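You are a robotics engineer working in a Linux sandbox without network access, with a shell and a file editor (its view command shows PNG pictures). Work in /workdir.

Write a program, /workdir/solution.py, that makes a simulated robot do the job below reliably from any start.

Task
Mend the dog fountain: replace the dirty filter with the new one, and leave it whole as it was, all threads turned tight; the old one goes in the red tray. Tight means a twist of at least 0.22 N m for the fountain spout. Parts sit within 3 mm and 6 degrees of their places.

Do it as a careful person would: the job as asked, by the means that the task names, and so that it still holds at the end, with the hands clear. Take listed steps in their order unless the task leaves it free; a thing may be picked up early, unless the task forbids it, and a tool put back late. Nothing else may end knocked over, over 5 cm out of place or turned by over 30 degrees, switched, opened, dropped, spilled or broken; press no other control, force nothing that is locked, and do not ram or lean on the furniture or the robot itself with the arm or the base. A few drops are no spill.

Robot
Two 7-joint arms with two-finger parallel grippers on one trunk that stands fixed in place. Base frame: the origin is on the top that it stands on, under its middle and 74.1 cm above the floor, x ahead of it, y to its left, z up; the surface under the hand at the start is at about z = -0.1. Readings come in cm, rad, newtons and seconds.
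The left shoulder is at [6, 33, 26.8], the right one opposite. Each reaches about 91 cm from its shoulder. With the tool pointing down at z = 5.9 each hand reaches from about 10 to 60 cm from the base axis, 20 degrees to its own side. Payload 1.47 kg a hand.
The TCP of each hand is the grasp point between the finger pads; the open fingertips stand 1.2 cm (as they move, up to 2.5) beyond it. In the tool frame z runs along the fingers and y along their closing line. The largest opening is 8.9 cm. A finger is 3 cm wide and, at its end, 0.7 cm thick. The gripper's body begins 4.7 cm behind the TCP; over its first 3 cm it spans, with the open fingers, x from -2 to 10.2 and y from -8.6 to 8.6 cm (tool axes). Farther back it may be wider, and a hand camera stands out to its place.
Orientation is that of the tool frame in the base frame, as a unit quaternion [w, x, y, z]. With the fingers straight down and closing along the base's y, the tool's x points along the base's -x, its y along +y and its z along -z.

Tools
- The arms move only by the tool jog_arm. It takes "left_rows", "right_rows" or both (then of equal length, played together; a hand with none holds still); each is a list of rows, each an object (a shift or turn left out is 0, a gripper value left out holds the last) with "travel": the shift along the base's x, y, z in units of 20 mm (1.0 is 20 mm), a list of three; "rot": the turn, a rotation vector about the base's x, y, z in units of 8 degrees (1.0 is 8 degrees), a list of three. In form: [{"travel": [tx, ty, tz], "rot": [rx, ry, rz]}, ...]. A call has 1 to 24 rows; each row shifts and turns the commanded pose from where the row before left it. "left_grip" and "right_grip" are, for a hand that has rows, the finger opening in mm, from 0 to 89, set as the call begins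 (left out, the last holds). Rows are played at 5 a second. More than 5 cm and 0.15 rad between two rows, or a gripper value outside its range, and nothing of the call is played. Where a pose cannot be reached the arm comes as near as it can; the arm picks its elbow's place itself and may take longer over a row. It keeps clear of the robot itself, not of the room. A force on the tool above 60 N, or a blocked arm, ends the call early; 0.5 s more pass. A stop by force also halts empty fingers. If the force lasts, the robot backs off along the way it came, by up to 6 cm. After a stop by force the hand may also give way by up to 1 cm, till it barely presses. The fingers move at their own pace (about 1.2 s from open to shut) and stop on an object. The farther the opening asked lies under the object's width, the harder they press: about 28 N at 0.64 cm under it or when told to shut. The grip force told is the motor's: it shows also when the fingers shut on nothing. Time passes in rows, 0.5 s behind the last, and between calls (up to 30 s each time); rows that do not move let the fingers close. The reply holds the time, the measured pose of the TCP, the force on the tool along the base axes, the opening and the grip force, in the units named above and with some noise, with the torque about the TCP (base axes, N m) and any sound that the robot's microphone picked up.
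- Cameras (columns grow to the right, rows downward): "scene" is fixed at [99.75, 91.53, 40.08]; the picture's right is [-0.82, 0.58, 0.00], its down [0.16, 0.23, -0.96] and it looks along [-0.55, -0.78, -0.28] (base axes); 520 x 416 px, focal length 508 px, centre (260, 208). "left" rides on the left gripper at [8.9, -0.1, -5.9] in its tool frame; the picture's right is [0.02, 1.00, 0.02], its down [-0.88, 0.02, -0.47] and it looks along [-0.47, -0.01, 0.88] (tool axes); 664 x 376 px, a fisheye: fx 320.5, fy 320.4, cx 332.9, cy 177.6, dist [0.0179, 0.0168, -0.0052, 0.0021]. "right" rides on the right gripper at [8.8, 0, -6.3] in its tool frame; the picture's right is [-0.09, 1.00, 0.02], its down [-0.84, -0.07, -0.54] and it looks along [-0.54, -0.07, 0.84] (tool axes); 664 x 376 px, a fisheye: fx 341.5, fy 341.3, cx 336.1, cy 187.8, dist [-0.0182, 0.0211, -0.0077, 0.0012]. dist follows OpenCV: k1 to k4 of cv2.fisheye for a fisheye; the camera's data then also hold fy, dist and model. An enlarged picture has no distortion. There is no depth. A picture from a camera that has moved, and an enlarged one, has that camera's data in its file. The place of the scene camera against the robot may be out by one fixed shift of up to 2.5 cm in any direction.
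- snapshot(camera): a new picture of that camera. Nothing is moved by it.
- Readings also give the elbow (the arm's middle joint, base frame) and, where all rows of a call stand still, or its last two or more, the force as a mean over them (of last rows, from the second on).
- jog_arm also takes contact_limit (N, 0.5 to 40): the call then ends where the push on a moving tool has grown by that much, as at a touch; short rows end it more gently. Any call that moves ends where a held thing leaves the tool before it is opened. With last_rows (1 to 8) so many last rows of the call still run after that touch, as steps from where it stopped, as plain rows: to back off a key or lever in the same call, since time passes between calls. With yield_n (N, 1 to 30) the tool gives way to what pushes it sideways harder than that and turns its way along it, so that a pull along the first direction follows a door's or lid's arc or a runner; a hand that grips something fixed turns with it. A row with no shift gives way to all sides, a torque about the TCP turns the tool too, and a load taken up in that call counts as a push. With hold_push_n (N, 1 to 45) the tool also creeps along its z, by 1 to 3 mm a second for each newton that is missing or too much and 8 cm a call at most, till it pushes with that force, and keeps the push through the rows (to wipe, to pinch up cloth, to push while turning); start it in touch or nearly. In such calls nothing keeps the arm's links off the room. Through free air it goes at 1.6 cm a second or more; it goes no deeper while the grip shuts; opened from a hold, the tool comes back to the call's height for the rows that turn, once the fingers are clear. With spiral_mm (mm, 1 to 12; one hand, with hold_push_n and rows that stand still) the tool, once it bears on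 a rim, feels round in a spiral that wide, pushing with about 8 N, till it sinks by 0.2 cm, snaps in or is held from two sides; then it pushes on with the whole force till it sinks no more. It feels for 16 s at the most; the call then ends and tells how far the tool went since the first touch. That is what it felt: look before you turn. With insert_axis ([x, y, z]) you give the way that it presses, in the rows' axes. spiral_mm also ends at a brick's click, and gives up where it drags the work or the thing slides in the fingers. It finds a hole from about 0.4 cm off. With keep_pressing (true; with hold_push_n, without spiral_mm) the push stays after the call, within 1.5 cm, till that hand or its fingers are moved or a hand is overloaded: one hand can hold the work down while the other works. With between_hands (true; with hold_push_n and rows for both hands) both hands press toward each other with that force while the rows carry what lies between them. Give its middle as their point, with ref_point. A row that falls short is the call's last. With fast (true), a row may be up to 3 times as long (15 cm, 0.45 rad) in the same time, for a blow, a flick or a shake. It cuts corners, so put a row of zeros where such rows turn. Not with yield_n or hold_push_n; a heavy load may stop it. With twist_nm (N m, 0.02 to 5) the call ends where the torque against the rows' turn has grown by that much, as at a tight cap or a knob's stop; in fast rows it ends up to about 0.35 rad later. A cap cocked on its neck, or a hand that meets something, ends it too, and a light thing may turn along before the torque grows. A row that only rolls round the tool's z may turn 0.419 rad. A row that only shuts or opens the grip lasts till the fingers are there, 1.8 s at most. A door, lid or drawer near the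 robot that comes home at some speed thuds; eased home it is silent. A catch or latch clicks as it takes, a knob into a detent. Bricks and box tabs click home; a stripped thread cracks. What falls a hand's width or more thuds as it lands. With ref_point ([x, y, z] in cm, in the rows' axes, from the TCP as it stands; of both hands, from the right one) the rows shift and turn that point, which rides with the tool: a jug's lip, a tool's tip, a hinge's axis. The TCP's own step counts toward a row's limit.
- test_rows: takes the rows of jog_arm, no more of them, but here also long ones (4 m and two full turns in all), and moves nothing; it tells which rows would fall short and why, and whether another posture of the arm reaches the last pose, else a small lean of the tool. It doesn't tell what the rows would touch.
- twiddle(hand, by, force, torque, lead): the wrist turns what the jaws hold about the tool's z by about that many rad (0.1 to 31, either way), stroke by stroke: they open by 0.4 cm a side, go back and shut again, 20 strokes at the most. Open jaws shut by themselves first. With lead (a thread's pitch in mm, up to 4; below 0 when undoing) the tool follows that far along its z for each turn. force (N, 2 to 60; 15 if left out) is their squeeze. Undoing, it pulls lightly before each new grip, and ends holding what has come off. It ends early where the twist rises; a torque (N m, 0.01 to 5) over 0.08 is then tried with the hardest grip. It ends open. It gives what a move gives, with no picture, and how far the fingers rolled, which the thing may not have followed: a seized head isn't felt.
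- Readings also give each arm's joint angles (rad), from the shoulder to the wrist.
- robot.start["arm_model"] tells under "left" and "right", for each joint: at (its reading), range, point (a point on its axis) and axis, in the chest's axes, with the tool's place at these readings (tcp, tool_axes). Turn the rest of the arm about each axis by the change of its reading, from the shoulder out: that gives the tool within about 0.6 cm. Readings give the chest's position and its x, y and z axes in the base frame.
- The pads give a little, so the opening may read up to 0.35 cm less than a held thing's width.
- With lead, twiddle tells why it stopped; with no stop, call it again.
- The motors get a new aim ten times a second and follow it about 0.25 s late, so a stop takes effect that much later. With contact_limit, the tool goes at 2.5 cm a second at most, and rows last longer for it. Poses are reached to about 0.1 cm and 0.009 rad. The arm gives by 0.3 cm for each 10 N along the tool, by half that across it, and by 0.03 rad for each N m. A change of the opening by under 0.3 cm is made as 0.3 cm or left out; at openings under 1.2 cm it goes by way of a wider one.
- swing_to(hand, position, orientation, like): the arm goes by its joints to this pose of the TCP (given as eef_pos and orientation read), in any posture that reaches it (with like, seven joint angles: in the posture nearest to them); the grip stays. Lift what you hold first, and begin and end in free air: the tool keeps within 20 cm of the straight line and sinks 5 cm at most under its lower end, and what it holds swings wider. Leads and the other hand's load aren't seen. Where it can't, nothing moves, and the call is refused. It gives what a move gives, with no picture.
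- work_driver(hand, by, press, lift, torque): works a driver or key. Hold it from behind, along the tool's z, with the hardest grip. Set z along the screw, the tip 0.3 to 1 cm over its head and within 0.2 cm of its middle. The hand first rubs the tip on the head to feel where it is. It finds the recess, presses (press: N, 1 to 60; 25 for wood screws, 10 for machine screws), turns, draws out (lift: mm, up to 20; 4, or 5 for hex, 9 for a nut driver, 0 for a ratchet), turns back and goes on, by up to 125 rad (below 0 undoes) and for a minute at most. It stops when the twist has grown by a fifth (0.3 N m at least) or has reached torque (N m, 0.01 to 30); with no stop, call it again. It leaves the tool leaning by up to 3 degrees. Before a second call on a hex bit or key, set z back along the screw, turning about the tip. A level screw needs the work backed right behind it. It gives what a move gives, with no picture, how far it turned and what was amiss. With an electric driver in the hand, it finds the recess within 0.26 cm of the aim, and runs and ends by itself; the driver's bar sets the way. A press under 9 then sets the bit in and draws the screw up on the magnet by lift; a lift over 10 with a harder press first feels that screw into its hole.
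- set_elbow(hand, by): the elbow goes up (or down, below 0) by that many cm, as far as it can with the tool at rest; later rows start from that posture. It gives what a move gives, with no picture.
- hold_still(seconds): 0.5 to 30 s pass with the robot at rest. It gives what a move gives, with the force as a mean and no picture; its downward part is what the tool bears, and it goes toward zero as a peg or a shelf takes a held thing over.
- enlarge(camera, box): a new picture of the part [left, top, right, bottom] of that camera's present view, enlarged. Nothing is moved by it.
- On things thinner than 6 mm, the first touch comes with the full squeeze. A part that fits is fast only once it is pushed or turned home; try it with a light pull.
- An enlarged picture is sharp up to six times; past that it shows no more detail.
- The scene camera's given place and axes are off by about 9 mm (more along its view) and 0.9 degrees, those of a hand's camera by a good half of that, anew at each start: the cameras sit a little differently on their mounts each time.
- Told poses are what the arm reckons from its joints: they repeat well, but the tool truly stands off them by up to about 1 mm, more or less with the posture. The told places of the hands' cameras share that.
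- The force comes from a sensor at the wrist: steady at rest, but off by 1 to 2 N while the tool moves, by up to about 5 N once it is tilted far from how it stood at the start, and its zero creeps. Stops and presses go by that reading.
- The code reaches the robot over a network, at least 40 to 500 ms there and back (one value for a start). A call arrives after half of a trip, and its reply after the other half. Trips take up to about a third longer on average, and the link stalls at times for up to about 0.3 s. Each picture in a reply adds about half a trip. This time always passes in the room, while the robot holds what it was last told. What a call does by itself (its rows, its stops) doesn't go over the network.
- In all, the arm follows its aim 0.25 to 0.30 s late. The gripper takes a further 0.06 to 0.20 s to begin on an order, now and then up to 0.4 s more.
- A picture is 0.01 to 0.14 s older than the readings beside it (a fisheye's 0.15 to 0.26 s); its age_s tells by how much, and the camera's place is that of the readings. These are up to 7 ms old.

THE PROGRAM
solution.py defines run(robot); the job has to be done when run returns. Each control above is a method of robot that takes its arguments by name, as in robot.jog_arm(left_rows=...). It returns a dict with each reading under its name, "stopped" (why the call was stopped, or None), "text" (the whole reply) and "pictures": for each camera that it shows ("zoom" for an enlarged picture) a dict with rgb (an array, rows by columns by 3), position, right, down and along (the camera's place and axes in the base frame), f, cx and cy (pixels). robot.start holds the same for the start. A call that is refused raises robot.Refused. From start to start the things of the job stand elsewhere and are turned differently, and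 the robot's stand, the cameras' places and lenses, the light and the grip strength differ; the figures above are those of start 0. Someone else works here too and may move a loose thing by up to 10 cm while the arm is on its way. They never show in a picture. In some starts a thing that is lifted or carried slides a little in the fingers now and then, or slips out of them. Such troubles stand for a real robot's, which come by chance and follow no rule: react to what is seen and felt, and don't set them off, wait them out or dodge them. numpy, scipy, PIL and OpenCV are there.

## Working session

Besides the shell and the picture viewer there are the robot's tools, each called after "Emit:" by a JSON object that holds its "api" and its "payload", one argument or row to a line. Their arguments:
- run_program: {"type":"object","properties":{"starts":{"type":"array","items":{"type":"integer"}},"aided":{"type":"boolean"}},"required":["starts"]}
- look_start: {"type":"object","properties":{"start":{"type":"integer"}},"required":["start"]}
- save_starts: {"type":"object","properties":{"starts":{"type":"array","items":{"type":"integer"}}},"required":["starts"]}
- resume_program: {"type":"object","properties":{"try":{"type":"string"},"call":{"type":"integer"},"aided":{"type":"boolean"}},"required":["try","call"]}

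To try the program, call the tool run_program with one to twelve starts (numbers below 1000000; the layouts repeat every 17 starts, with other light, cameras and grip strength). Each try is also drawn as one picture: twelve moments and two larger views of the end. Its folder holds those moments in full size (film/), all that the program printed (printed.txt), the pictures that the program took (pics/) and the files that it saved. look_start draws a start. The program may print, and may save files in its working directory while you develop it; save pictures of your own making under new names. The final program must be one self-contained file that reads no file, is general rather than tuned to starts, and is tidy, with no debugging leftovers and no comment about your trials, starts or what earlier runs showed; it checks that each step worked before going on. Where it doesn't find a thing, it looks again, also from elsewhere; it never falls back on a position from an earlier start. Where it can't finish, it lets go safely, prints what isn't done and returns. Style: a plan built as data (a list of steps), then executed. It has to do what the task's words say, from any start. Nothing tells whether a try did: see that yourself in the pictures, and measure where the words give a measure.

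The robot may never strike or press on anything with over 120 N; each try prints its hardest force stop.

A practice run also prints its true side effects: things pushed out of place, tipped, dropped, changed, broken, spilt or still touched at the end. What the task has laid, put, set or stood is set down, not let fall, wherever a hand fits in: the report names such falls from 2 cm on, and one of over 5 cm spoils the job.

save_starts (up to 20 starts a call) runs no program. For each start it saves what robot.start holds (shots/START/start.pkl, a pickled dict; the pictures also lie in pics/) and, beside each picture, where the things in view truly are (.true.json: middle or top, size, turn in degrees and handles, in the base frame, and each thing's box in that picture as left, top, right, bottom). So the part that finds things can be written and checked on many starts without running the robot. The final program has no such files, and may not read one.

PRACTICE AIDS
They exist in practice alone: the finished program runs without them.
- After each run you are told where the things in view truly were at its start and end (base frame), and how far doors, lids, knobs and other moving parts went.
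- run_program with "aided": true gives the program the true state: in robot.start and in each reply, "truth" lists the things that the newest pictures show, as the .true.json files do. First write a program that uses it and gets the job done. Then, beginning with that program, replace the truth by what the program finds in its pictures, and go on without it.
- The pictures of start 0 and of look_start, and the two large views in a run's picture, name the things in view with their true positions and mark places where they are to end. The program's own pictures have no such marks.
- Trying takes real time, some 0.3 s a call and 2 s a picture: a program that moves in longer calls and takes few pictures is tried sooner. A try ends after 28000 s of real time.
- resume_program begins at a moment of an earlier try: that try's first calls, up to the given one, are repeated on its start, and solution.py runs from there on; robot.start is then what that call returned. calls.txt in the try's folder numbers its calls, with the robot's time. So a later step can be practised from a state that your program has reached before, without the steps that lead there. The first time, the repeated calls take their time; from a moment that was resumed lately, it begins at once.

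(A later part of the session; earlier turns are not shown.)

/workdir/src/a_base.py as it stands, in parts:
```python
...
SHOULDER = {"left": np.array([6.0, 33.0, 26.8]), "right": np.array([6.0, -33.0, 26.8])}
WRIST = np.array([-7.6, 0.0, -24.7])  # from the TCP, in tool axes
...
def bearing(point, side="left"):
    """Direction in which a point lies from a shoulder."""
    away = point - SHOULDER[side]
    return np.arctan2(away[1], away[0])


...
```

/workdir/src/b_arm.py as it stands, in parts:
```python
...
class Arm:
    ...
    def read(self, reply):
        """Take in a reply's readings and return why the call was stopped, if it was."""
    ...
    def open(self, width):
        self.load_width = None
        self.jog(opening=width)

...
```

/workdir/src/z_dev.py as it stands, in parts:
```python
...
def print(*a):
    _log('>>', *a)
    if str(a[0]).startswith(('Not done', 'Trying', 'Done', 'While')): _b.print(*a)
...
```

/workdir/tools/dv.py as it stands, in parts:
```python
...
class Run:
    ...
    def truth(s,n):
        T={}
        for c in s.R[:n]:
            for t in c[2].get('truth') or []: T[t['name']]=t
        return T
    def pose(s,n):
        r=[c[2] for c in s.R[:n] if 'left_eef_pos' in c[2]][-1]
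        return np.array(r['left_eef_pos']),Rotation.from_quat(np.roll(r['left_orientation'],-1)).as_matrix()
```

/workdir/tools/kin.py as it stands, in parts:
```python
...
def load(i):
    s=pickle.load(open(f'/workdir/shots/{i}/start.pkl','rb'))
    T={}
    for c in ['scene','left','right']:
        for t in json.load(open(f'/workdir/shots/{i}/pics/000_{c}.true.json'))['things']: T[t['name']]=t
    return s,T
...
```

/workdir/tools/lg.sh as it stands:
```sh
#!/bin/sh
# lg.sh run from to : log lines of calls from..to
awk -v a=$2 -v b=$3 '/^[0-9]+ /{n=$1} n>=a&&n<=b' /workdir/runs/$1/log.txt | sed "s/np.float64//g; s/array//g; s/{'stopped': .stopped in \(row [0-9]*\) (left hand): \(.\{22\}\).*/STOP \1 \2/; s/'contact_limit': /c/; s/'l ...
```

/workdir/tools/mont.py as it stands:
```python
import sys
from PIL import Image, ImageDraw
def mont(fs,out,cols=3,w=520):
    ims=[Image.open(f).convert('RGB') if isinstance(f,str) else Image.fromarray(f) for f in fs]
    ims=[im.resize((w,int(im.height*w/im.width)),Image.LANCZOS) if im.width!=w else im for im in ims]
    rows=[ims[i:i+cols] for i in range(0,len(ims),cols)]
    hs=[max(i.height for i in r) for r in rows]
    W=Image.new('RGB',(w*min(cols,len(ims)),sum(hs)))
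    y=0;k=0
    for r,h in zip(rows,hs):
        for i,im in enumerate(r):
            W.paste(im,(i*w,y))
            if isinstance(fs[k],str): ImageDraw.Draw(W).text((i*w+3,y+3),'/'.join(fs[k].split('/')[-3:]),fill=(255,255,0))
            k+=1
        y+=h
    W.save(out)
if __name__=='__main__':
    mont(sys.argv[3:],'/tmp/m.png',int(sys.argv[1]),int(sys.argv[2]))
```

```bash
cd /workdir && for s in 107 115 110 112; do echo == $s; awk '/^[0-9]+ /{n=$1} /^== /{st=$2" "$3} /^   foot/{printf "%s@%s %s %s %s| ", st, n, $2,$3,$4}' runs/026_start$s/log.txt; echo; done
```

```text
== 107
find_fountain @23 [53.77 23.43 0.09]| lay_aside spout@35 [53.82 23.41 0.09]| lay_aside spout@39 [53.79 23.43 0.09]| lay_aside spout@44 [54.01 23.2 0.09]| lay_aside dish@101 [54.01 23.21 0.09]| lay_aside cage@120 [54.02 23.22 0.09]| discard dirty@137 [54. 23.21 0.09]| discard dirty@141 [54. 23.2 0.09]| discard dirty@146 [54.31 22.88 0.09]| fit new@185 [54.26 22.79 0.09]| fit new@198 [54.83 22.72 0.09]| fit cage@220 [55.04 22.65 0.09]| fit cage@233 [55.07 22.66 0.09]| fit dish@255 [55.05 22.67 0.09]| fit dish@267 [55.09 22.68 0.09]| fit spout@288 [55.07 22.69 0.09]| fit spout@299 [55.2 22.69 0.09]| tighten spout@307 [55.36 22.65 0.09]| tighten spout@311 [55.35 22.64 0.09]| tighten spout@316 [55.67 22.22 0.09]| 
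== 115
find_fountain @23 [53.5 14.76 -0.2| lay_aside spout@35 [53.51 14.76 -0.2| lay_aside spout@39 [53.51 14.77 -0.2| lay_aside spout@44 [53.59 14.52 -0.2| lay_aside dish@96 [53.6 14.51 -0.2| discard dirty@113 [53.61 14.49 -0.2| discard dirty@117 [53.59 14.48 -0.2| discard dirty@122 [53.83 14.18 -0.2| fit new@173 [53.85 14.02 -0.2| fit new@186 [53.93 14.07 -0.2| fit dish@209 [53.99 14.05 -0.2| fit dish@222 [53.99 14.06 -0.2| fit spout@243 [54.04 14.04 -0.2| fit spout@254 [54.54 14.05 -0.2| tighten spout@262 [54.52 14.05 -0.2| tighten spout@266 [54.51 14.03 -0.2| tighten spout@271 [54.43 13.9 -0.2| 
== 110
find_fountain @23 [47.34 16.18 -0.61]| lay_aside spout@35 [47.35 16.21 -0.61]| lay_aside spout@39 [47.35 16.17 -0.61]| lay_aside spout@44 [47.39 15.95 -0.61]| lay_aside dish@102 [47.38 15.83 -0.61]| discard dirty@119 [47.4 15.86 -0.61]| discard dirty@123 [47.4 15.85 -0.61]| discard dirty@128 [47.37 15.77 -0.61]| fit new@166 [47.26 15.62 -0.61]| fit new@180 [47.37 15.71 -0.61]| fit dish@203 [47.41 15.66 -0.61]| fit dish@217 [47.45 15.66 -0.61]| fit spout@239 [47.46 15.69 -0.61]| fit spout@251 [47.72 15.43 -0.61]| tighten spout@259 [47.72 15.4 -0.61]| tighten spout@263 [47.73 15.42 -0.61]| tighten spout@268 [47.68 15.37 -0.61]| 
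== 112
find_fountain @23 [50.33 13.33 -0.21]| lay_aside spout@35 [50.35 13.34 -0.21]| lay_aside spout@39 [50.35 13.34 -0.21]| lay_aside spout@44 [50.71 12.92 -0.21]| lay_aside dish@106 [50.74 12.99 -0.21]| discard dirty@123 [50.7 12.98 -0.21]| discard dirty@127 [50.7 12.99 -0.21]| discard dirty@132 [50.77 12.82 -0.21]| fit new@169 [50.69 12.74 -0.21]| fit new@182 [50.78 12.75 -0.21]| fit dish@204 [50.94 12.77 -0.21]| fit dish@217 [50.95 12.72 -0.21]| fit spout@238 [50.94 12.71 -0.21]| fit spout@249 [51.11 12.59 -0.21]| tighten spout@257 [51.14 12.6 -0.21]| tighten spout@261 [51.14 12.59 -0.21]| tighten spout@266 [51.16 12.49 -0.21]| 
```

```bash
cd /workdir && cat > /tmp/t1.py <<'E'
exec(open('/workdir/tools/dv.py').read())
R=Run('026_start109')
for n in (140,141,143):
    p,r=R.pose(n); w=p+r@WRIST-SHOULDER['left']
    print(n,p,np.degrees(np.arctan2(r[1,0],r[0,0])-bearing(p)),w,np.linalg.norm(w),R.R[n-1][2]['left_joint angles'])
print([l for l in R.R[142][2]['text'].split('\n') if 'reach' in l])
S=pickle.load(open(glob.glob('/workdir/shots/*/start.pkl')[0],'rb'))
for j in S['arm_model']['left']['joints']: print(j)
print({k:v for k,v in S['arm_model']['left'].items() if k!='joints'})
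# wrist distance vs J4 in all runs
pts=[]
for d in glob.glob('/workdir/runs/02[156]*'):
    try: Q=pickle.load(open(d+'/rec.pkl','rb'))
    except: continue
    for n,k,r in Q:
        if 'left_eef_pos' in r and r['left_joint angles'][3]>2.9:
            p=np.array(r['left_eef_pos']); rot=Rotation.from_quat(np.roll(r['left_orientation'],-1)).as_matrix(); w=p+rot@WRIST-SHOULDER['left']
            pts.append((r['left_joint angles'][3],np.linalg.norm(w),np.hypot(*w[:2]),w[2],r['left_joint angles'][1],r['left_joint angles'][2],d[-3:]))
pts.sort()
for p in pts[::8]+pts[-3:]: print(np.array(p[:-1]),p[-1])
E
python3 /tmp/t1.py
```

```text
140 [17.2  18.41 19.95] 59.597708978421636 [  3.57 -15.64  17.82] 23.971627798563468 [0.483, -1.199, 0.347, 2.892, 0.319, 1.433, 0.693]
141 [17.13 18.3   9.53] 59.97864671224357 [  3.68 -15.59   7.46] 17.66741158766429 [0.658, -1.035, 0.389, 3.154, 0.398, 1.026, 0.775]
143 [17.11 18.37  9.17] 59.89685912757505 [  3.72 -15.56   7.12] 17.509872369136357 [0.648, -1.03, 0.414, 3.161, 0.424, 1.016, 0.761]
["left hand out of reach, approached as far as the arm can: row 2 (row 2: the arm would meet the robot's body; short by 0.4 cm and 0.0 rad)"]Traceback (most recent call last):
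  File "/tmp/t1.py", line 8, in <module>
    for j in S['arm_model']['left']['joints']: print(j)
             ~~~~~~~~~~~~~~~~~~~~~~^^^^^^^^^^
KeyError: 'joints'
```

```bash
cd /workdir && tools/lg.sh 026_start115 244 332 | cut -c1-125 | awk 'NR<=22 || NR>=34' | grep -v "g0.0}.*w 2\.\|g41\|g42"; tools/lg.sh 026_start107 188 203 | cut -c1-130
```

```text
244 488.3 jog l  [54.03 13.98 16.71] F [-0.3 0.4 0.6] w 3.0 
    == check_grip
245 enlarge {'camera': 'left'}
>> grip [0.01 0.02 0.14] -0.0
246 490.0 jog l  [54.02 14.07 15.16] F [0.0 0.4 0.4] w 3.0 
247 491.4 jog l  [54.14 14.09 15.15] F [0.0 0.4 0.7] w 3.0 
248 494.0 jog l {c7} [54.1 14.06 14.51] F [-0.3 0.3 0.7] w 3.0 STOP row 9 the force on the tool 
249 495.5 jog l {'hold_push_n': 7 'insert_axis': [0 0 -1]} [54.14 14.06 14.52] F [-2.1 0.1 6.5] w 3.0 
250 513.8 jog l {'hold_push_n': 10 'spiral_mm': 3 'insert_axis': [0 0 -1]} [54.48 14.01 13.26] F [0.6 2.7 7.6] w 3.0 {'the le
    == let_go
251 515.9 jog l {g46.0} [54.48 14.01 13.26] F [0.2 1.0 0.4] w 4.61 
252 517.7 jog l  [54.2 13.84 19.8] F [0.0 0.2 0.4] w 4.61 
  == feel_top spout
    == find_bowl
253 519.4 jog l  [54.46 12.83 24.32] F [-0.2 0.6 0.5] w 4.61 
254 snapshot {'camera': 'left'}
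   foot [54.54 14.05 -0.2 ] scale 0.938 corr 
255 521.5 jog l {g20.01} [54.59 14.1 20.78] F [0.1 0.6 0.5] w 1.99 
256 525.0 jog l {c7} [54.57 14.1 15.72] F [0.0 0.4 0.1] w 1.99 
257 527.6 jog l {c7} [54.64 14.02 15.39] F [-0.1 0.4 1.9] w 1.99 STOP row 8 the force on the tool 
258 529.0 jog l {'hold_push_n': 7 'insert_axis': [0 0 -1]} [54.63 14.04 15.37] F [-0.4 0.3 6.2] w 1.99 
    == let_go
    == find_bowl
265 542.6 jog l  [55.0 12.82 24.33] F [-0.4 0.1 0.7] w 3.6 
266 snapshot {'camera': 'left'}
   foot [54.51 14.03 -0.2 ] scale 0.938 corr 
267 544.9 jog r  [46.77 6.51 10.42] F [-0.1 -0.2 0.2] w 2.47 
268 548.0 jog r {c5} [47.53 7.28 6.08] F [-0.2 -0.4 0.4] w 2.47 
269 550.1 jog r {'right_grip': 0.0} [47.52 7.28 6.11] F [0.4 0.1 2.5] w 0.6 
    == find_bowl
270 551.6 jog l  [54.89 12.79 24.43] F [0.0 0.5 0.2] w 3.6 
271 snapshot {'camera': 'left'}
   foot [54.43 13.9  -0.2 ] scale 0.938 corr 
  == reach_round spout
272 556.5 jog l {g44.01} [54.45 13.92 16.4] F [0.3 0.7 0.4] w 4.39 
273 558.9 jog l {c4} [54.46 13.89 13.08] F [0.1 0.2 0.2] w 4.39 
274 560.3 jog l  [54.45 13.91 13.2] F [0.2 0.1 0.4] w 4.39 
275 561.8 jog l  [54.46 13.9 12.98] F [0.2 0.5 0.2] w 4.39 
276 563.4 jog l {g0.0} [54.41 13.87 12.99] F [-0.3 0.2 0.5] w 3.0 
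277 567.3 jog l {'twist_nm': 0.28} [54.41 13.87 12.93] F [-0.4 0.4 3.8] w 3.0 
279 571.2 jog l  [54.4 13.88 12.88] F [0.1 0.3 0.4] w 4.2 
280 573.1 jog l {g0.0} [54.4 13.88 12.88] F [0.0 0.2 0.3] w 3.0 
281 576.9 jog l {'twist_nm': 0.28} [54.39 13.87 12.81] F [-0.8 0.5 3.5] w 3.0 
283 581.5 jog l  [54.45 13.9 12.74] F [-0.2 0.5 0.5] w 4.2 
284 583.4 jog l {g0.0} [54.44 13.89 12.75] F [-1.3 0.3 0.9] w 3.0 
285 587.3 jog l {'twist_nm': 0.28} [54.44 13.88 12.69] F [-0.8 0.5 2.9] w 3.0 
287 591.4 jog l  [54.51 13.92 12.77] F [-0.2 0.4 0.4] w 4.2 
288 593.3 jog l {g0.0} [54.46 13.87 12.78] F [-1.2 -0.2 0.7] w 3.0 
289 597.1 jog l {'twist_nm': 0.28} [54.43 13.88 12.72] F [-0.6 0.3 2.3] w 3.0 
291 601.3 jog l  [54.49 13.89 12.79] F [0.2 0.6 0.4] w 4.2 
292 603.2 jog l {g0.0} [54.46 13.88 12.79] F [-0.7 -0.2 0.4] w 3.0 
293 607.0 jog l {'twist_nm': 0.28} [54.42 13.85 12.74] F [-0.4 1.2 2.6] w 3.0 
295 611.2 jog l  [54.38 13.91 12.75] F [0.0 0.6 0.3] w 4.2 
296 613.0 jog l {g0.0} [54.38 13.9 12.75] F [0.1 0.5 0.8] w 3.0 
297 616.9 jog l {'twist_nm': 0.28} [54.44 13.87 12.69] F [0.0 0.4 2.5] w 3.0 
299 621.0 jog l  [54.4 13.99 12.77] F [0.0 0.3 0.2] w 4.2 
300 622.9 jog l {g0.0} [54.4 13.99 12.77] F [-0.1 0.2 0.3] w 3.0 
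301 626.8 jog l {'twist_nm': 0.28} [54.42 13.92 12.7] F [0.1 -0.5 2.9] w 3.0 
303 630.9 jog l  [54.37 13.91 12.78] F [0.3 0.3 0.1] w 4.2 
304 632.7 jog l {g0.0} [54.37 13.9 12.77] F [0.2 -0.1 0.3] w 3.0 
305 635.7 jog l {'twist_nm': 0.28} [54.45 13.88 12.7] F [0.8 0.1 0.6] w 3.0 STOP row 11 the torque grew by the
307 639.5 jog l  [54.46 13.87 12.73] F [-0.3 0.1 0.2] w 4.2 
309 643.0 jog l {'twist_nm': 0.42} [54.45 13.82 12.76] F [-0.4 -0.1 0.5] w 2.95 STOP row 4 the torque grew by the
311 645.9 jog l  [54.41 13.92 12.73] F [0.5 0.4 0.5] w 4.25 
313 650.1 jog l {'twist_nm': 0.3} [54.43 13.93 12.73] F [0.8 -0.1 0.6] w 2.95 STOP row 5 the torque grew by the
315 653.2 jog l  [54.38 13.93 16.77] F [0.4 0.4 0.4] w 4.25 
  == sight_top spout
316 enlarge {'camera': 'left'}
>> sight_top [54.4  13.76 12.66] 0.0
  == free_bowl
317 655.2 jog r {'right_grip': 25.0} [47.4 7.31 6.13] F [-0.3 -0.3 0.1] w 2.47 
318 658.7 jog r  [42.19 2.61 37.19] F [-0.5 0.1 0.0] w 2.47 
319 661.2 swi r  [32.06 -16.9 43.0] F [-0.6 -0.2 0.5] w 2.47 
== return_tray
  == rake
320 662.9 jog l  [54.4 13.94 20.39] F [0.5 -0.1 0.7] w 4.25 
321 667.3 jog l  [73.76 8.16 20.37] F [0.4 0.5 0.1] w 4.25 
322 669.4 jog l {g0.0} [73.79 8.25 10.58] F [0.2 0.3 0.2] w 0.0 
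323 671.3 jog l  [73.81 8.23 4.06] F [0.3 0.7 0.4] w 0.0 
324 674.3 jog l {c3} [74.23 8.14 3.11] F [0.2 0.7 0.5] w 0.0 STOP row 12 the arm was blocked (h
325 676.2 jog l  [74.24 8.11 3.27] F [0.0 0.6 0.2] w 0.0 
326 679.8 jog l {c20} [79.17 5.88 3.31] F [-1.4 1.0 3.4] w 0.0 
327 682.5 jog l  [79.16 5.95 11.21] F [0.3 0.4 0.4] w 0.0 
328 684.5 jog l {g70.0} [79.16 5.94 11.23] F [0.4 0.5 0.4] w 7.01 
== raise_hands
329 686.8 jog r  [32.0 -17.02 43.04] F [-0.2 -0.2 -0.1] w 2.47 
330 687.9 swi r  [32.0 -17.02 43.02] F [-0.3 0.0 0.0] w 2.47 
331 691.0 jog l  [79.12 5.89 37.92] F [0.4 0.6 0.4] w 7.01 
332 693.1 swi l  [46.65 22.61 38.01] F [0.2 0.6 0.2] w 7.01 
>> Done: the new filter is in the spout is tight and the old filter is in the red tray.
188 enlarge {'camera': 'left'}
>> grip [ 0.43 -0.02  0.49] 16.7
189 389.1 jog l  [53.8 23.17 17.79] F [0.2 -0.2 -0.8] w 4.93 
190 390.5 jog l  [53.94 23.15 17.92] F [0.1 -0.3 -0.7] w 4.93 
191 394.0 jog l {c18} [54.07 23.15 16.67] F [-0.7 -0.2 8.0] w 4.93 
192 398.8 jog l {c30} [54.07 23.17 8.91] F [-0.9 0.4 8.1] w 4.93 
193 401.6 jog l {c8} [54.25 23.13 8.35] F [-0.8 0.0 1.4] w 4.93 STOP row 10 the force on the tool 
194 403.1 jog l {'hold_push_n': 8 'insert_axis': [0 0 -1]} [54.39 23.11 8.35] F [-1.2 -0.8 6.5] w 4.93 
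    == let_go
195 404.9 jog l {g65.3} [54.39 23.12 8.34] F [0.0 -0.1 0.1] w 6.53 
196 406.8 jog l  [54.27 23.16 14.82] F [-0.1 0.0 0.0] w 6.53 
  == feel_top new filter
    == find_bowl
197 409.0 jog l  [55.78 23.8 27.0] F [0.1 -0.2 0.1] w 6.53 
198 snapshot {'camera': 'left'}
   foot [54.83 22.72  0.09] scale 1.032 corr 
199 411.1 jog l {g30.29} [54.87 22.7 22.28] F [0.3 0.2 0.2] w 3.04 
200 416.8 jog l {c30} [54.85 22.72 12.96] F [0.4 0.0 0.4] w 3.04 
201 418.8 jog l {c30} [54.85 22.72 10.97] F [0.2 -0.1 0.3] w 3.04 
202 422.0 jog l {c8} [54.91 22.71 10.36] F [0.8 -0.3 0.8] w 3.04 STOP row 12 the force on the tool 
203 423.4 jog l {'hold_push_n': 8 'insert_axis': [0 0 -1]} [55.02 22.7 10.34] F [-0.5 0.3 7.9] w 3.04 
    == let_go
```

```bash
cd /workdir && grep -l test_rows exp/* src_old/*; grep -rh "fall short\|would fall\|reach" runs/0*/printed.txt | cut -c1-330 | sort | uniq -c | sort -rn | head -6; cat > /tmp/t1.py <<'E'
exec(open('/workdir/tools/dv.py').read())
S=pickle.load(open(glob.glob('/workdir/shots/*/start.pkl')[0],'rb'))
print(str(S['arm_model']['left'])[:1300])
for d in sorted(glob.glob('/workdir/runs/02[156]*')):
    try: Q=pickle.load(open(d+'/rec.pkl','rb'))
    except: continue
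    pts=[]
    for n,k,r in Q:
        if 'left_eef_pos' in r:
            p=np.array(r['left_eef_pos']); rot=Rotation.from_quat(np.roll(r['left_orientation'],-1)).as_matrix(); w=p+rot@WRIST
            pts.append((r['left_joint angles'][3],np.linalg.norm(w-SHOULDER['left']),*w,*p,np.degrees(np.arctan2(rot[1,0],rot[0,0])-bearing(p)),*r['left_joint angles'][:3]))
    print(d[-12:],np.array(max(pts)).round(1))
E
python3 /tmp/t1.py
```

```text
     15 Trying to fit the dish: the tray is out of reach
      4 Not done: pick_up ['new filter'] the new filter is out of reach
      1 {'stopped': None, 'text': 'left hand would fall short: row 1 (row 1: joint 7 at its end (1 is at the shoulder); short by 23.6 cm and 0.0 rad; no clear posture reaches the last pose from here)', 'left hand would fall short': 'row 1 (row 1: joint 7 at its end (1 is at the shoulder); short by 23.6 cm and 0.0 rad; no clear posture r
      1 Trying to fit the spout: the tray is out of reach
      1 Not done: lay_aside ['spout'] the left hand did not get to its place (out of reach)
{'at': [-1.37113, -0.37385, 0.87825, 2.02703, 0.29199, 1.36886, 2.55394], 'range': [[-3.05433, 3.05433], [-2.02458, 2.05949], [-3.05433, 3.05433], [-0.05236, 3.15905], [-3.05433, 3.05433], [-1.65806, 3.10669], [-3.05433, 3.05433]], 'point': [[6.0, 33.0, 0.0], [6.0, 33.0, 0.0], [3.88, 22.51, 27.28], [8.46, 24.77, 28.5], [38.84, 42.37, 28.9], [38.84, 42.37, 28.9], [45.17, 46.58, 19.19]], 'axis': [[0.0, 0.0, -1.0], [-0.9801, 0.1984, 0.0], [0.0724, 0.3579, -0.9309], [-0.4837, 0.8289, 0.281], [-0.8149, -0.5436, 0.2009], [-0.5551, 0.8318, -0.0009], [-0.0003, 0.0009, 1.0]], 'slides': [False, False, False, False, False, False, False], 'tcp': [45.17, 46.56, 4.22], 'tool_axes': [[-1.0, -0.0008, -0.0003], [-0.0008, 1.0, -0.0009], [0.0003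, -0.0009, -1.0]]}
/021_start35 [ 3.1 15.3 20.9 35.  29.1 28.5 36.2  4.4  0.2 -0.  -0.5 -0.2]
/021_start36 [ 3.  16.6 21.3 29.5 32.3 42.4 24.9 18.3 -0.   0.2 -0.6 -0. ]
/021_start38 [ 3.1 15.8 21.7 34.1 27.2 29.4 34.7  2.6  0.1 -0.1 -0.3  0. ]
/021_start39 [ 3.1 16.8 11.5 17.4 29.6 18.4 13.8  4.9 29.9  0.9 -0.5  0.1]
/021_start40 [ 3.1 17.6 21.7 25.5 29.3 29.  27.5  4.6 30.   0.2 -0.4  0. ]
/021_start41 [ 3.1 17.9 12.  16.3 29.  17.2 18.4  3.8 45.7  0.5 -0.5  0.5]
/021_start42 [ 2.5 33.7 28.4 24.  50.2 43.  18.4 29.6  0.2  0.3 -0.5  0.1]
/021_start43 [ 3.1 15.1 20.2 28.2 28.2 27.5 25.9  3.5  0.3  0.3 -0.4  0. ]
/021_start44 [ 3.1 18.6 10.5 15.  28.5 17.8 13.1  3.8 45.1  0.7 -0.4  0.4]
/021_start46 [ 3.  18.5 19.8 25.5 36.7 40.8 18.5 23.4  4.1  0.4 -0.7 -0. ]
/021_start47 [ 3.1 16.6 14.  18.6 28.4 19.9 13.7  3.7 15.1  0.9 -0.4  0.1]
/021_start48 [ 3.2 13.1 18.1 30.1 30.7 39.3 24.7 16.8 -0.4  0.2 -0.7 -0. ]
/025_start35 [ 3.1 20.5  1.8 14.5 34.7  9.4 13.8 10.  74.8  1.  -1.   0.5]
/025_start42 [ 2.9 20.2 24.3 25.2 30.2 44.5 17.2 16.2  0.9  0.3 -0.3  0.1]
/025_start46 [  2.9  22.7  28.3  29.4  27.8  33.4  23.6   3.2 -30.4   0.3  -0.1   0.1]
/025_start47 [ 3.1 16.6 14.1 18.6 28.5 20.  13.6  3.8 14.8  0.9 -0.4  0.1]
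026_start104 [  3.2  14.7  11.   42.5  36.8  22.1  22.9  24.3 -27.8  -0.2  -1.9  -0.3]
026_start105 [  3.2  14.2   9.7  41.9  37.2  20.5  21.7  25.2 -23.9  -0.   -2.   -0.3]
026_start106 [ 3.  19.3 24.8 29.2 28.8 31.4 33.   4.1 30.  -0.  -0.3  0. ]
026_start107 [ 3.1 16.6 11.5 17.6 29.7 18.2 14.   5.  29.8  0.9 -0.5  0.1]
026_start108 [  3.1  17.8  23.6  30.5  28.3  28.4  24.6   3.6 -30.1   0.2  -0.4   0.2]
026_start109 [ 3.2 17.5  9.7 17.4 33.9 17.1 18.4  9.2 59.9  0.6 -1.   0.4]
026_start110 [ 2.9 20.3 24.3 25.3 30.6 44.6 17.4 16.6  0.6  0.3 -0.3  0. ]
026_start111 [  3.1  17.5  23.1  29.7  28.3  27.7  23.5   3.6 -29.8   0.3  -0.4   0.2]
026_start112 [  3.1  18.7  19.7  20.3  28.3  17.7  13.1   3.5 -45.1   1.3  -0.4  -0.3]
026_start113 [  3.1  18.8  23.8  36.2  31.9  28.5  30.3   7.2 -45.4   0.2  -0.6  -0.1]
026_start114 [ 2.9 22.9 27.2 24.3 28.  34.5 26.4  3.3 29.7  0.1 -0.1  0.2]
026_start115 [ 3.1 17.6 13.  16.9 28.5 19.9 13.7  3.8 29.9  0.6 -0.4  0.5]
```

```bash
cd /workdir && grep -c spiral_mm runs/02[56]*/log.txt | tr '\n' ' '; cat > /tmp/t1.py <<'E'
exec(open('/workdir/tools/dv.py').read())
for d in sorted(glob.glob('/workdir/runs/02[56]*')):
    log=open(d+'/log.txt').read().split('\n'); Q=pickle.load(open(d+'/rec.pkl','rb'))
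    part=None
    for i,l in enumerate(log):
        if l.startswith('== fit'): part=l[7:]
        if '== put_on_stem' in l:
            j=i
            while '>> grip' not in log[j]: j+=1
            nums=[int(x.split()[0]) for x in log[j:j+16] if re.match(r'\d+ ',x)]
            a,b,c=nums[:3]
            P=lambda n:np.array(Q[n-1][2]['left_eef_pos'])
            def rows(n,k): return sum(np.array(r.get(k,[0,0,0])) for r in Q[n-1][1]['left_rows'])
            tgt=P(a)+2*rows(b,'travel')
            sp=any('spiral_mm' in Q[n-1][1] for n in nums[:6])
            print(d[-3:],part[:5],'move',(2*rows(a,'travel'))[:2],'e1',(P(a)-tgt)[:2],'rot',8*rows(b,'rot'),'e2',(P(b)-tgt)[:2],'e3',(P(c)-tgt)[:2],'STOP' if Q[c-1][2]['stopped'] else '','SPIRAL' if sp else '')
E
python3 /tmp/t1.py
```

```text
runs/025_start35/log.txt:0 runs/025_start42/log.txt:1 runs/025_start46/log.txt:1 runs/025_start47/log.txt:0 runs/026_start104/log.txt:0 runs/026_start105/log.txt:0 runs/026_start106/log.txt:0 runs/026_start107/log.txt:0 runs/026_start108/log.txt:0 runs/026_start109/log.txt:0 runs/026_start110/log.txt:1 runs/026_start111/log.txt:1 runs/026_start112/log.txt:0 runs/026_start113/log.txt:0 runs/026_start114/log.txt:0 runs/026_start115/log.txt:1 t35 new f move [ 0.05 -0.04] e1 [ 0.06 -0.02] rot [-0.26 -0.18  0.31] e2 [-0.04 -0.  ] e3 [ 0.03 -0.04]  
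t35 cage move [0.   0.03] e1 [-0.   -0.06] rot [ 0.02 -0.19 -0.02] e2 [0.06 0.08] e3 [0.03 0.03]  
t35 dish move [ 0.03 -0.06] e1 [ 0.08 -0.02] rot [-0.03 -0.1  -0.13] e2 [-0.06 -0.01] e3 [-0.08 -0.02]  
t35 spout move [0.02 0.08] e1 [-0.   -0.02] rot [-0.08  0.39 -0.05] e2 [ 0.01 -0.04] e3 [ 0.01 -0.03] STOP 
t42 new f move [-0.08 -0.03] e1 [-0.09 -0.06] rot [ 0.02  0.09 -0.08] e2 [0.04 0.01] e3 [0.06 0.08]  
t42 dish move [ 0.02 -0.11] e1 [ 0.   -0.08] rot [-0.18 -0.01  0.34] e2 [-0.02  0.11] e3 [-0.05  0.08]  
t42 spout move [ 0.05 -0.03] e1 [-0.03 -0.03] rot [-0.25 -0.25 -0.14] e2 [0.02 0.07] e3 [0.15 0.02] STOP SPIRAL
t46 new f move [0.02 0.04] e1 [0.09 0.02] rot [-0.   -0.01  0.14] e2 [-0.07  0.05] e3 [-0.01  0.04] STOP SPIRAL
t47 new f move [0.07 0.05] e1 [0.   0.05] rot [ 0.08  0.02 -0.13] e2 [ 0.04 -0.04] e3 [0.08 0.03]  
t47 dish move [ 0.08 -0.06] e1 [ 0.07 -0.01] rot [ 0.07 -0.26 -0.14] e2 [-0.03  0.01] e3 [-0.03 -0.03]  
t47 spout move [0.   0.05] e1 [0.06 0.03] rot [-0.12 -0.11 -0.13] e2 [-0.05 -0.02] e3 [-0.04 -0.  ] STOP 
104 new f move [ 0.07 -0.04] e1 [0.07 0.01] rot [-0.13 -0.14  0.22] e2 [-0.03 -0.06] e3 [ 0.05 -0.03]  
104 dish move [ 0.02 -0.09] e1 [-0.   -0.03] rot [0.   0.18 0.01] e2 [0.07 0.03] e3 [-0.01 -0.01]  
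105 new f move [0.06 0.05] e1 [0.05 0.03] rot [ 0.15 -0.13 -0.18] e2 [0.03 0.04] e3 [-0.03 -0.07]  
105 dish move [-0.03 -0.02] e1 [0.05 0.02] rot [-0.14 -0.14 -0.06] e2 [0.03 0.  ] e3 [ 0.03 -0.03]  
106 new f move [0.13 0.02] e1 [0.04 0.04] rot [ 0.13  0.23 -0.07] e2 [ 0.01 -0.09] e3 [-0.03  0.02]  
106 cage move [-0.02  0.03] e1 [0.01 0.  ] rot [ 0.25  0.33 -0.24] e2 [-0.02 -0.02] e3 [-0.01 -0.03]  
106 dish move [ 0.01 -0.01] e1 [0.06 0.01] rot [ 0.09 -0.06 -0.17] e2 [ 0.05 -0.03] e3 [-0.01 -0.04]  
106 spout move [-0.03  0.11] e1 [-0.01  0.04] rot [ 0.17 -0.06 -0.13] e2 [-0.01  0.04] e3 [ 0.05 -0.07] STOP 
107 new f move [-0.09 -0.05] e1 [-0.06  0.  ] rot [ 0.21 -0.1  -0.03] e2 [ 0.08 -0.02] e3 [ 0.21 -0.02]  
107 cage move [-0.    0.03] e1 [ 0.03 -0.03] rot [ 0.    0.   -0.44] e2 [-0.01  0.  ] e3 [-0.03  0.05]  
107 dish move [ 0.05 -0.06] e1 [ 0.04 -0.04] rot [-0.04  0.13  0.04] e2 [-0.01  0.08] e3 [-0.    0.01]  
107 spout move [0.06 0.04] e1 [ 0.02 -0.04] rot [-0.03 -0.09  0.12] e2 [-0.02  0.06] e3 [0.01 0.02]  
108 new f move [-0.04  0.02] e1 [-0.04  0.01] rot [-0.24  0.1   0.08] e2 [-0.05 -0.  ] e3 [0.09 0.06]  
108 cage move [0.   0.06] e1 [0.07 0.05] rot [ 0.24 -0.05 -0.14] e2 [-0.03  0.  ] e3 [-0.01  0.01]  
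110 new f move [-0.07  0.08] e1 [0.04 0.11] rot [-0.05 -0.06 -0.01] e2 [-0.06 -0.01] e3 [0.08 0.03]  
110 dish move [ 0.1  -0.03] e1 [ 0.04 -0.05] rot [ 0.01  0.14 -0.07] e2 [0.02 0.06] e3 [-0.01  0.02]  
110 spout move [ 0.07 -0.03] e1 [-0.   -0.02] rot [ 0.07 -0.18 -0.38] e2 [-0.   -0.01] e3 [-0.   -0.02] STOP SPIRAL
111 new f move [-0.08 -0.05] e1 [ 0.07 -0.05] rot [ 0.08 -0.02  0.16] e2 [-0.08  0.05] e3 [-0.02  0.08]  
111 cage move [ 0.13 -0.09] e1 [ 0.04 -0.09] rot [-0.33  0.27 -0.22] e2 [-0.06  0.06] e3 [-0.02  0.04]  SPIRAL
112 new f move [-0.03 -0.19] e1 [-0.03 -0.01] rot [-0.09  0.34 -0.12] e2 [-0.03 -0.02] e3 [0.01 0.05]  
112 dish move [ 0.02 -0.03] e1 [ 0.04 -0.01] rot [-0.13 -0.07 -0.22] e2 [0.02 0.  ] e3 [-0.05 -0.02]  
112 spout move [ 0.04 -0.16] e1 [ 0.02 -0.01] rot [ 0.11  0.18 -0.17] e2 [0.02 0.01] e3 [ 0.01 -0.01]  
113 new f move [ 0.  -0.1] e1 [-0.   -0.08] rot [-0.27  0.01  0.19] e2 [-0.03  0.04] e3 [0.1  0.02]  
114 new f move [ 0.01 -0.05] e1 [0.05 0.08] rot [ 0.11  0.02 -0.19] e2 [ 0.01 -0.1 ] e3 [ 0.02 -0.02]  
114 cage move [-0.04 -0.07] e1 [0.06 0.02] rot [ 0.21 -0.07 -0.11] e2 [-0.03 -0.05] e3 [-0.02  0.  ]  
114 dish move [-0.04 -0.04] e1 [ 0.03 -0.02] rot [0.14 0.24 0.11] e2 [0. 0.] e3 [-0.07  0.04]  
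114 spout move [-0.03 -0.01] e1 [-0.01  0.  ] rot [ 0.31 -0.21  0.03] e2 [ 0.02 -0.01] e3 [-0.01  0.03]  
115 new f move [0.   0.02] e1 [-0.   -0.02] rot [-0.21  0.17 -0.18] e2 [-0.    0.03] e3 [-0.01  0.04]  
115 dish move [ 0.06 -0.03] e1 [-0.03  0.05] rot [-0.11 -0.32 -0.43] e2 [-0.04 -0.06] e3 [ 0.01 -0.07]  
115 spout move [0.01 0.09] e1 [-0.02  0.  ] rot [-0.06  0.26 -0.22] e2 [0.1  0.02] e3 [ 0.06 -0.01] STOP SPIRAL
```

```bash
cd /workdir && cat > /tmp/t1.py <<'E'
exec(open('/workdir/tools/dv.py').read())
for name in ('025_start42','026_start110','026_start111','026_start115','025_start35','025_start47','026_start106'):
    R=Run(name); Q=R.R
    idx=[i+1 for i,c in enumerate(Q) if 'spiral_mm' in c[1]]
    if not idx:
        log=R.log.split('\n'); i=max(k for k,l in enumerate(log) if '== put_on_stem' in l)
        while '>> grip' not in log[i]: i+=1
        idx=[int(log[i-1].split()[0])+5]
    n=idx[0]; print(name,R.scale,'stem top',R.foot[2]+12.8*R.scale)
    for k in range(n-3,n+2):
        c=Q[k-1]; r=c[2]; T=R.truth(k)
        print('  ',k,r['time'],r['left_eef_pos'],r['left_wrist_force'],r['left_moment'],r['left_width'],[v for a,v in r.items() if 'went' in a],*[(T[t]['centre'],T[t]['tilt'],T[t]['foot_top_z']) for t in ('fountain spout','fountain bowl') if t in T])
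E
python3 /tmp/t1.py | sed 's/, / /g'
```

```text
025_start42 0.934 stem top 11.3252
   242 477.1 [47.51 15.86 14.67] [-0.2 0.4 0.9] [-0.06 -0.02 -0.01] 2.96 [] ([47.6 15.8 13.2] 0 [11.9 14.6]) ([47.4 15.9 5.4] 0 [-0.6 11.4])
   243 479.7 [47.64 15.81 14.13] [0.2 0.2 1.8] [-0.04 0.04 -0.01] 2.96 [] ([47.7 15.8 12.7] 1 [11.3 14.1]) ([47.4 15.9 5.4] 0 [-0.6 11.4])
   244 481.1 [47.59 15.82 14.13] [-2.2 1.3 7.4] [-0.01 0.09 -0.01] 2.96 [] ([47.7 15.8 12.7] 1 [11.3 14.1]) ([47.4 15.9 5.4] 0 [-0.6 11.4])
   245 485.8 [47.35 15.95 12.7] [0.3 0.5 1.8] [-0.02 -0.01 0.0] 2.96 [[-0.25 0.14 -1.43]] ([47.4 15.9 11.3] 0 [9.9 12.7]) ([47.4 15.9 5.4] 0 [-0.6 11.4])
   246 487.5 [47.35 15.95 12.7] [0.3 0.4 1.5] [-0.05 0.01 0.01] 2.96 [] ([47.4 15.9 11.3] 0 [9.9 12.7]) ([47.4 15.9 5.4] 0 [-0.6 11.4])
026_start110 0.933 stem top 11.332400000000002
   243 420.1 [47.45 15.7 14.72] [0.2 -0.1 -0.1] [0.01 0.03 0.0] 2.96 []
   244 422.3 [47.45 15.69 14.17] [-0.3 0.1 0.1] [-0.01 0.04 -0.02] 2.96 []
   245 423.7 [47.55 15.66 14.14] [-2.3 0.4 7.1] [0.01 0.17 -0.01] 2.96 []
   246 427.5 [47.61 15.46 12.83] [0.3 0.1 0.6] [0.05 0.03 -0.01] 2.96 [[0.05 -0.18 -1.32]]
   247 428.7 [47.61 15.46 12.82] [0.1 -0.1 0.2] [0.0 0.02 -0.01] 4.56 []
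026_start111 1.077 stem top 13.7356
   237 416.5 [49.12 14.74 15.83] [-0.1 0.8 -0.2] [-0.11 -0.02 0.01] 6.26 []
   238 419.4 [49.1 14.74 14.65] [-0.4 1.1 0.1] [-0.13 0.03 0.01] 6.26 []
   239 420.6 [49.11 14.74 14.66] [-4.3 2.9 7.7] [-0.11 0.11 0.01] 6.26 []
   240 425.1 [48.97 14.82 9.37] [0.1 0.9 0.2] [-0.11 0.04 0.0] 6.26 [[-0.13 0.05 -5.28]]
   241 426.3 [48.97 14.82 9.37] [0.2 0.8 -0.1] [-0.11 0.02 0.0] 7.88 []
026_start115 0.938 stem top 11.8064
   247 491.4 [54.14 14.09 15.15] [0.0 0.4 0.7] [-0.07 -0.02 0.03] 3.0 []
   248 494.0 [54.1 14.06 14.51] [-0.3 0.3 0.7] [-0.09 0.01 0.02] 3.0 []
   249 495.5 [54.14 14.06 14.52] [-2.1 0.1 6.5] [-0.11 0.11 0.02] 3.0 []
   250 513.8 [54.48 14.01 13.26] [0.6 2.7 7.6] [-0.18 0.02 0.02] 3.0 [[0.31 -0.05 -0.01]]
   251 515.9 [54.48 14.01 13.26] [0.2 1.0 0.4] [-0.15 0.03 0.03] 4.61 []
025_start35 1.068 stem top 13.320400000000001
   325 549.8 [43.67 21.01 17.2] [0.5 -0.6 -0.2] [0.09 0.08 -0.01] 3.45 [] ([43.6 21.0 15.4] 0 [13.8 16.9]) ([43.6 21.0 6.4] 0 [-0.5 13.3])
   326 552.1 [43.67 21.02 16.5] [0.1 -0.7 0.2] [0.08 0.08 0.0] 3.45 [] ([43.7 21.0 14.7] 0 [13.1 16.2]) ([43.6 21.0 6.4] 0 [-0.5 13.3])
   327 553.2 [43.67 21.07 16.05] [-0.1 -1.2 -0.4] [0.04 0.06 0.0] 3.45 [] ([43.6 21.1 14.2] 0 [12.7 15.8]) ([43.6 21.0 6.4] 0 [-0.5 13.3])
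   328 554.0 [43.66 21.07 16.0] [0.6 -0.7 -0.2] [0.05 0.09 0.0] 3.45 [] ([43.6 21.1 14.1] 0 [12.6 15.7]) ([43.6 21.0 6.4] 0 [-0.5 13.3])
   329 554.8 [43.67 21.07 15.86] [0.6 -0.8 -0.3] [0.09 0.08 0.0] 3.45 [] ([43.6 21.1 14.0] 0 [12.4 15.6]) ([43.6 21.0 6.4] 0 [-0.5 13.3])
025_start47 0.936 stem top 11.810800000000002
   268 575.8 [54.24 14.18 15.16] [-0.7 -0.2 -0.5] [0.04 -0.11 0.02] 2.97 [] ([54.3 14.1 13.7] 1 [12.3 15.0]) ([54.3 14.2 5.8] 0 [-0.2 11.8])
   269 578.6 [54.25 14.2 14.45] [-0.4 -0.1 -0.3] [0.02 -0.06 0.01] 2.97 [] ([54.3 14.1 12.9] 1 [11.6 14.3]) ([54.3 14.2 5.8] 0 [-0.2 11.8])
   270 580.2 [54.29 14.2 13.52] [-0.7 -0.1 -0.2] [0.04 -0.11 0.01] 2.97 [] ([54.3 14.1 12.0] 1 [10.6 13.4]) ([54.3 14.2 5.8] 0 [-0.2 11.8])
   271 582.0 [54.27 14.23 13.24] [-0.5 -0.2 -0.1] [0.03 -0.09 0.01] 2.97 [] ([54.3 14.2 11.7] 0 [10.4 13.1]) ([54.3 14.2 5.8] 0 [-0.2 11.8])
   272 583.5 [54.35 14.18 13.25] [-2.7 0.9 8.1] [0.05 0.05 0.0] 2.97 [] ([54.4 14.1 11.7] 0 [10.4 13.1]) ([54.4 14.1 5.8] 0 [-0.2 11.8])
026_start106 1.054 stem top 12.5212
   309 541.2 [49.17 21.05 16.32] [0.3 -0.1 -0.1] [0.02 0.06 0.02] 3.35 []
   310 543.5 [49.23 20.94 15.68] [0.2 0.5 -0.2] [-0.06 0.09 0.02] 3.35 []
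   311 544.8 [49.18 21.0 14.74] [0.5 -0.1 -0.4] [-0.04 0.06 0.02] 3.35 []
   312 546.4 [49.18 20.98 14.42] [0.4 0.2 0.3] [-0.06 0.1 0.0] 3.35 []
   313 547.7 [49.19 20.98 14.42] [-3.8 1.4 8.2] [-0.03 0.2 0.01] 3.35 []
```

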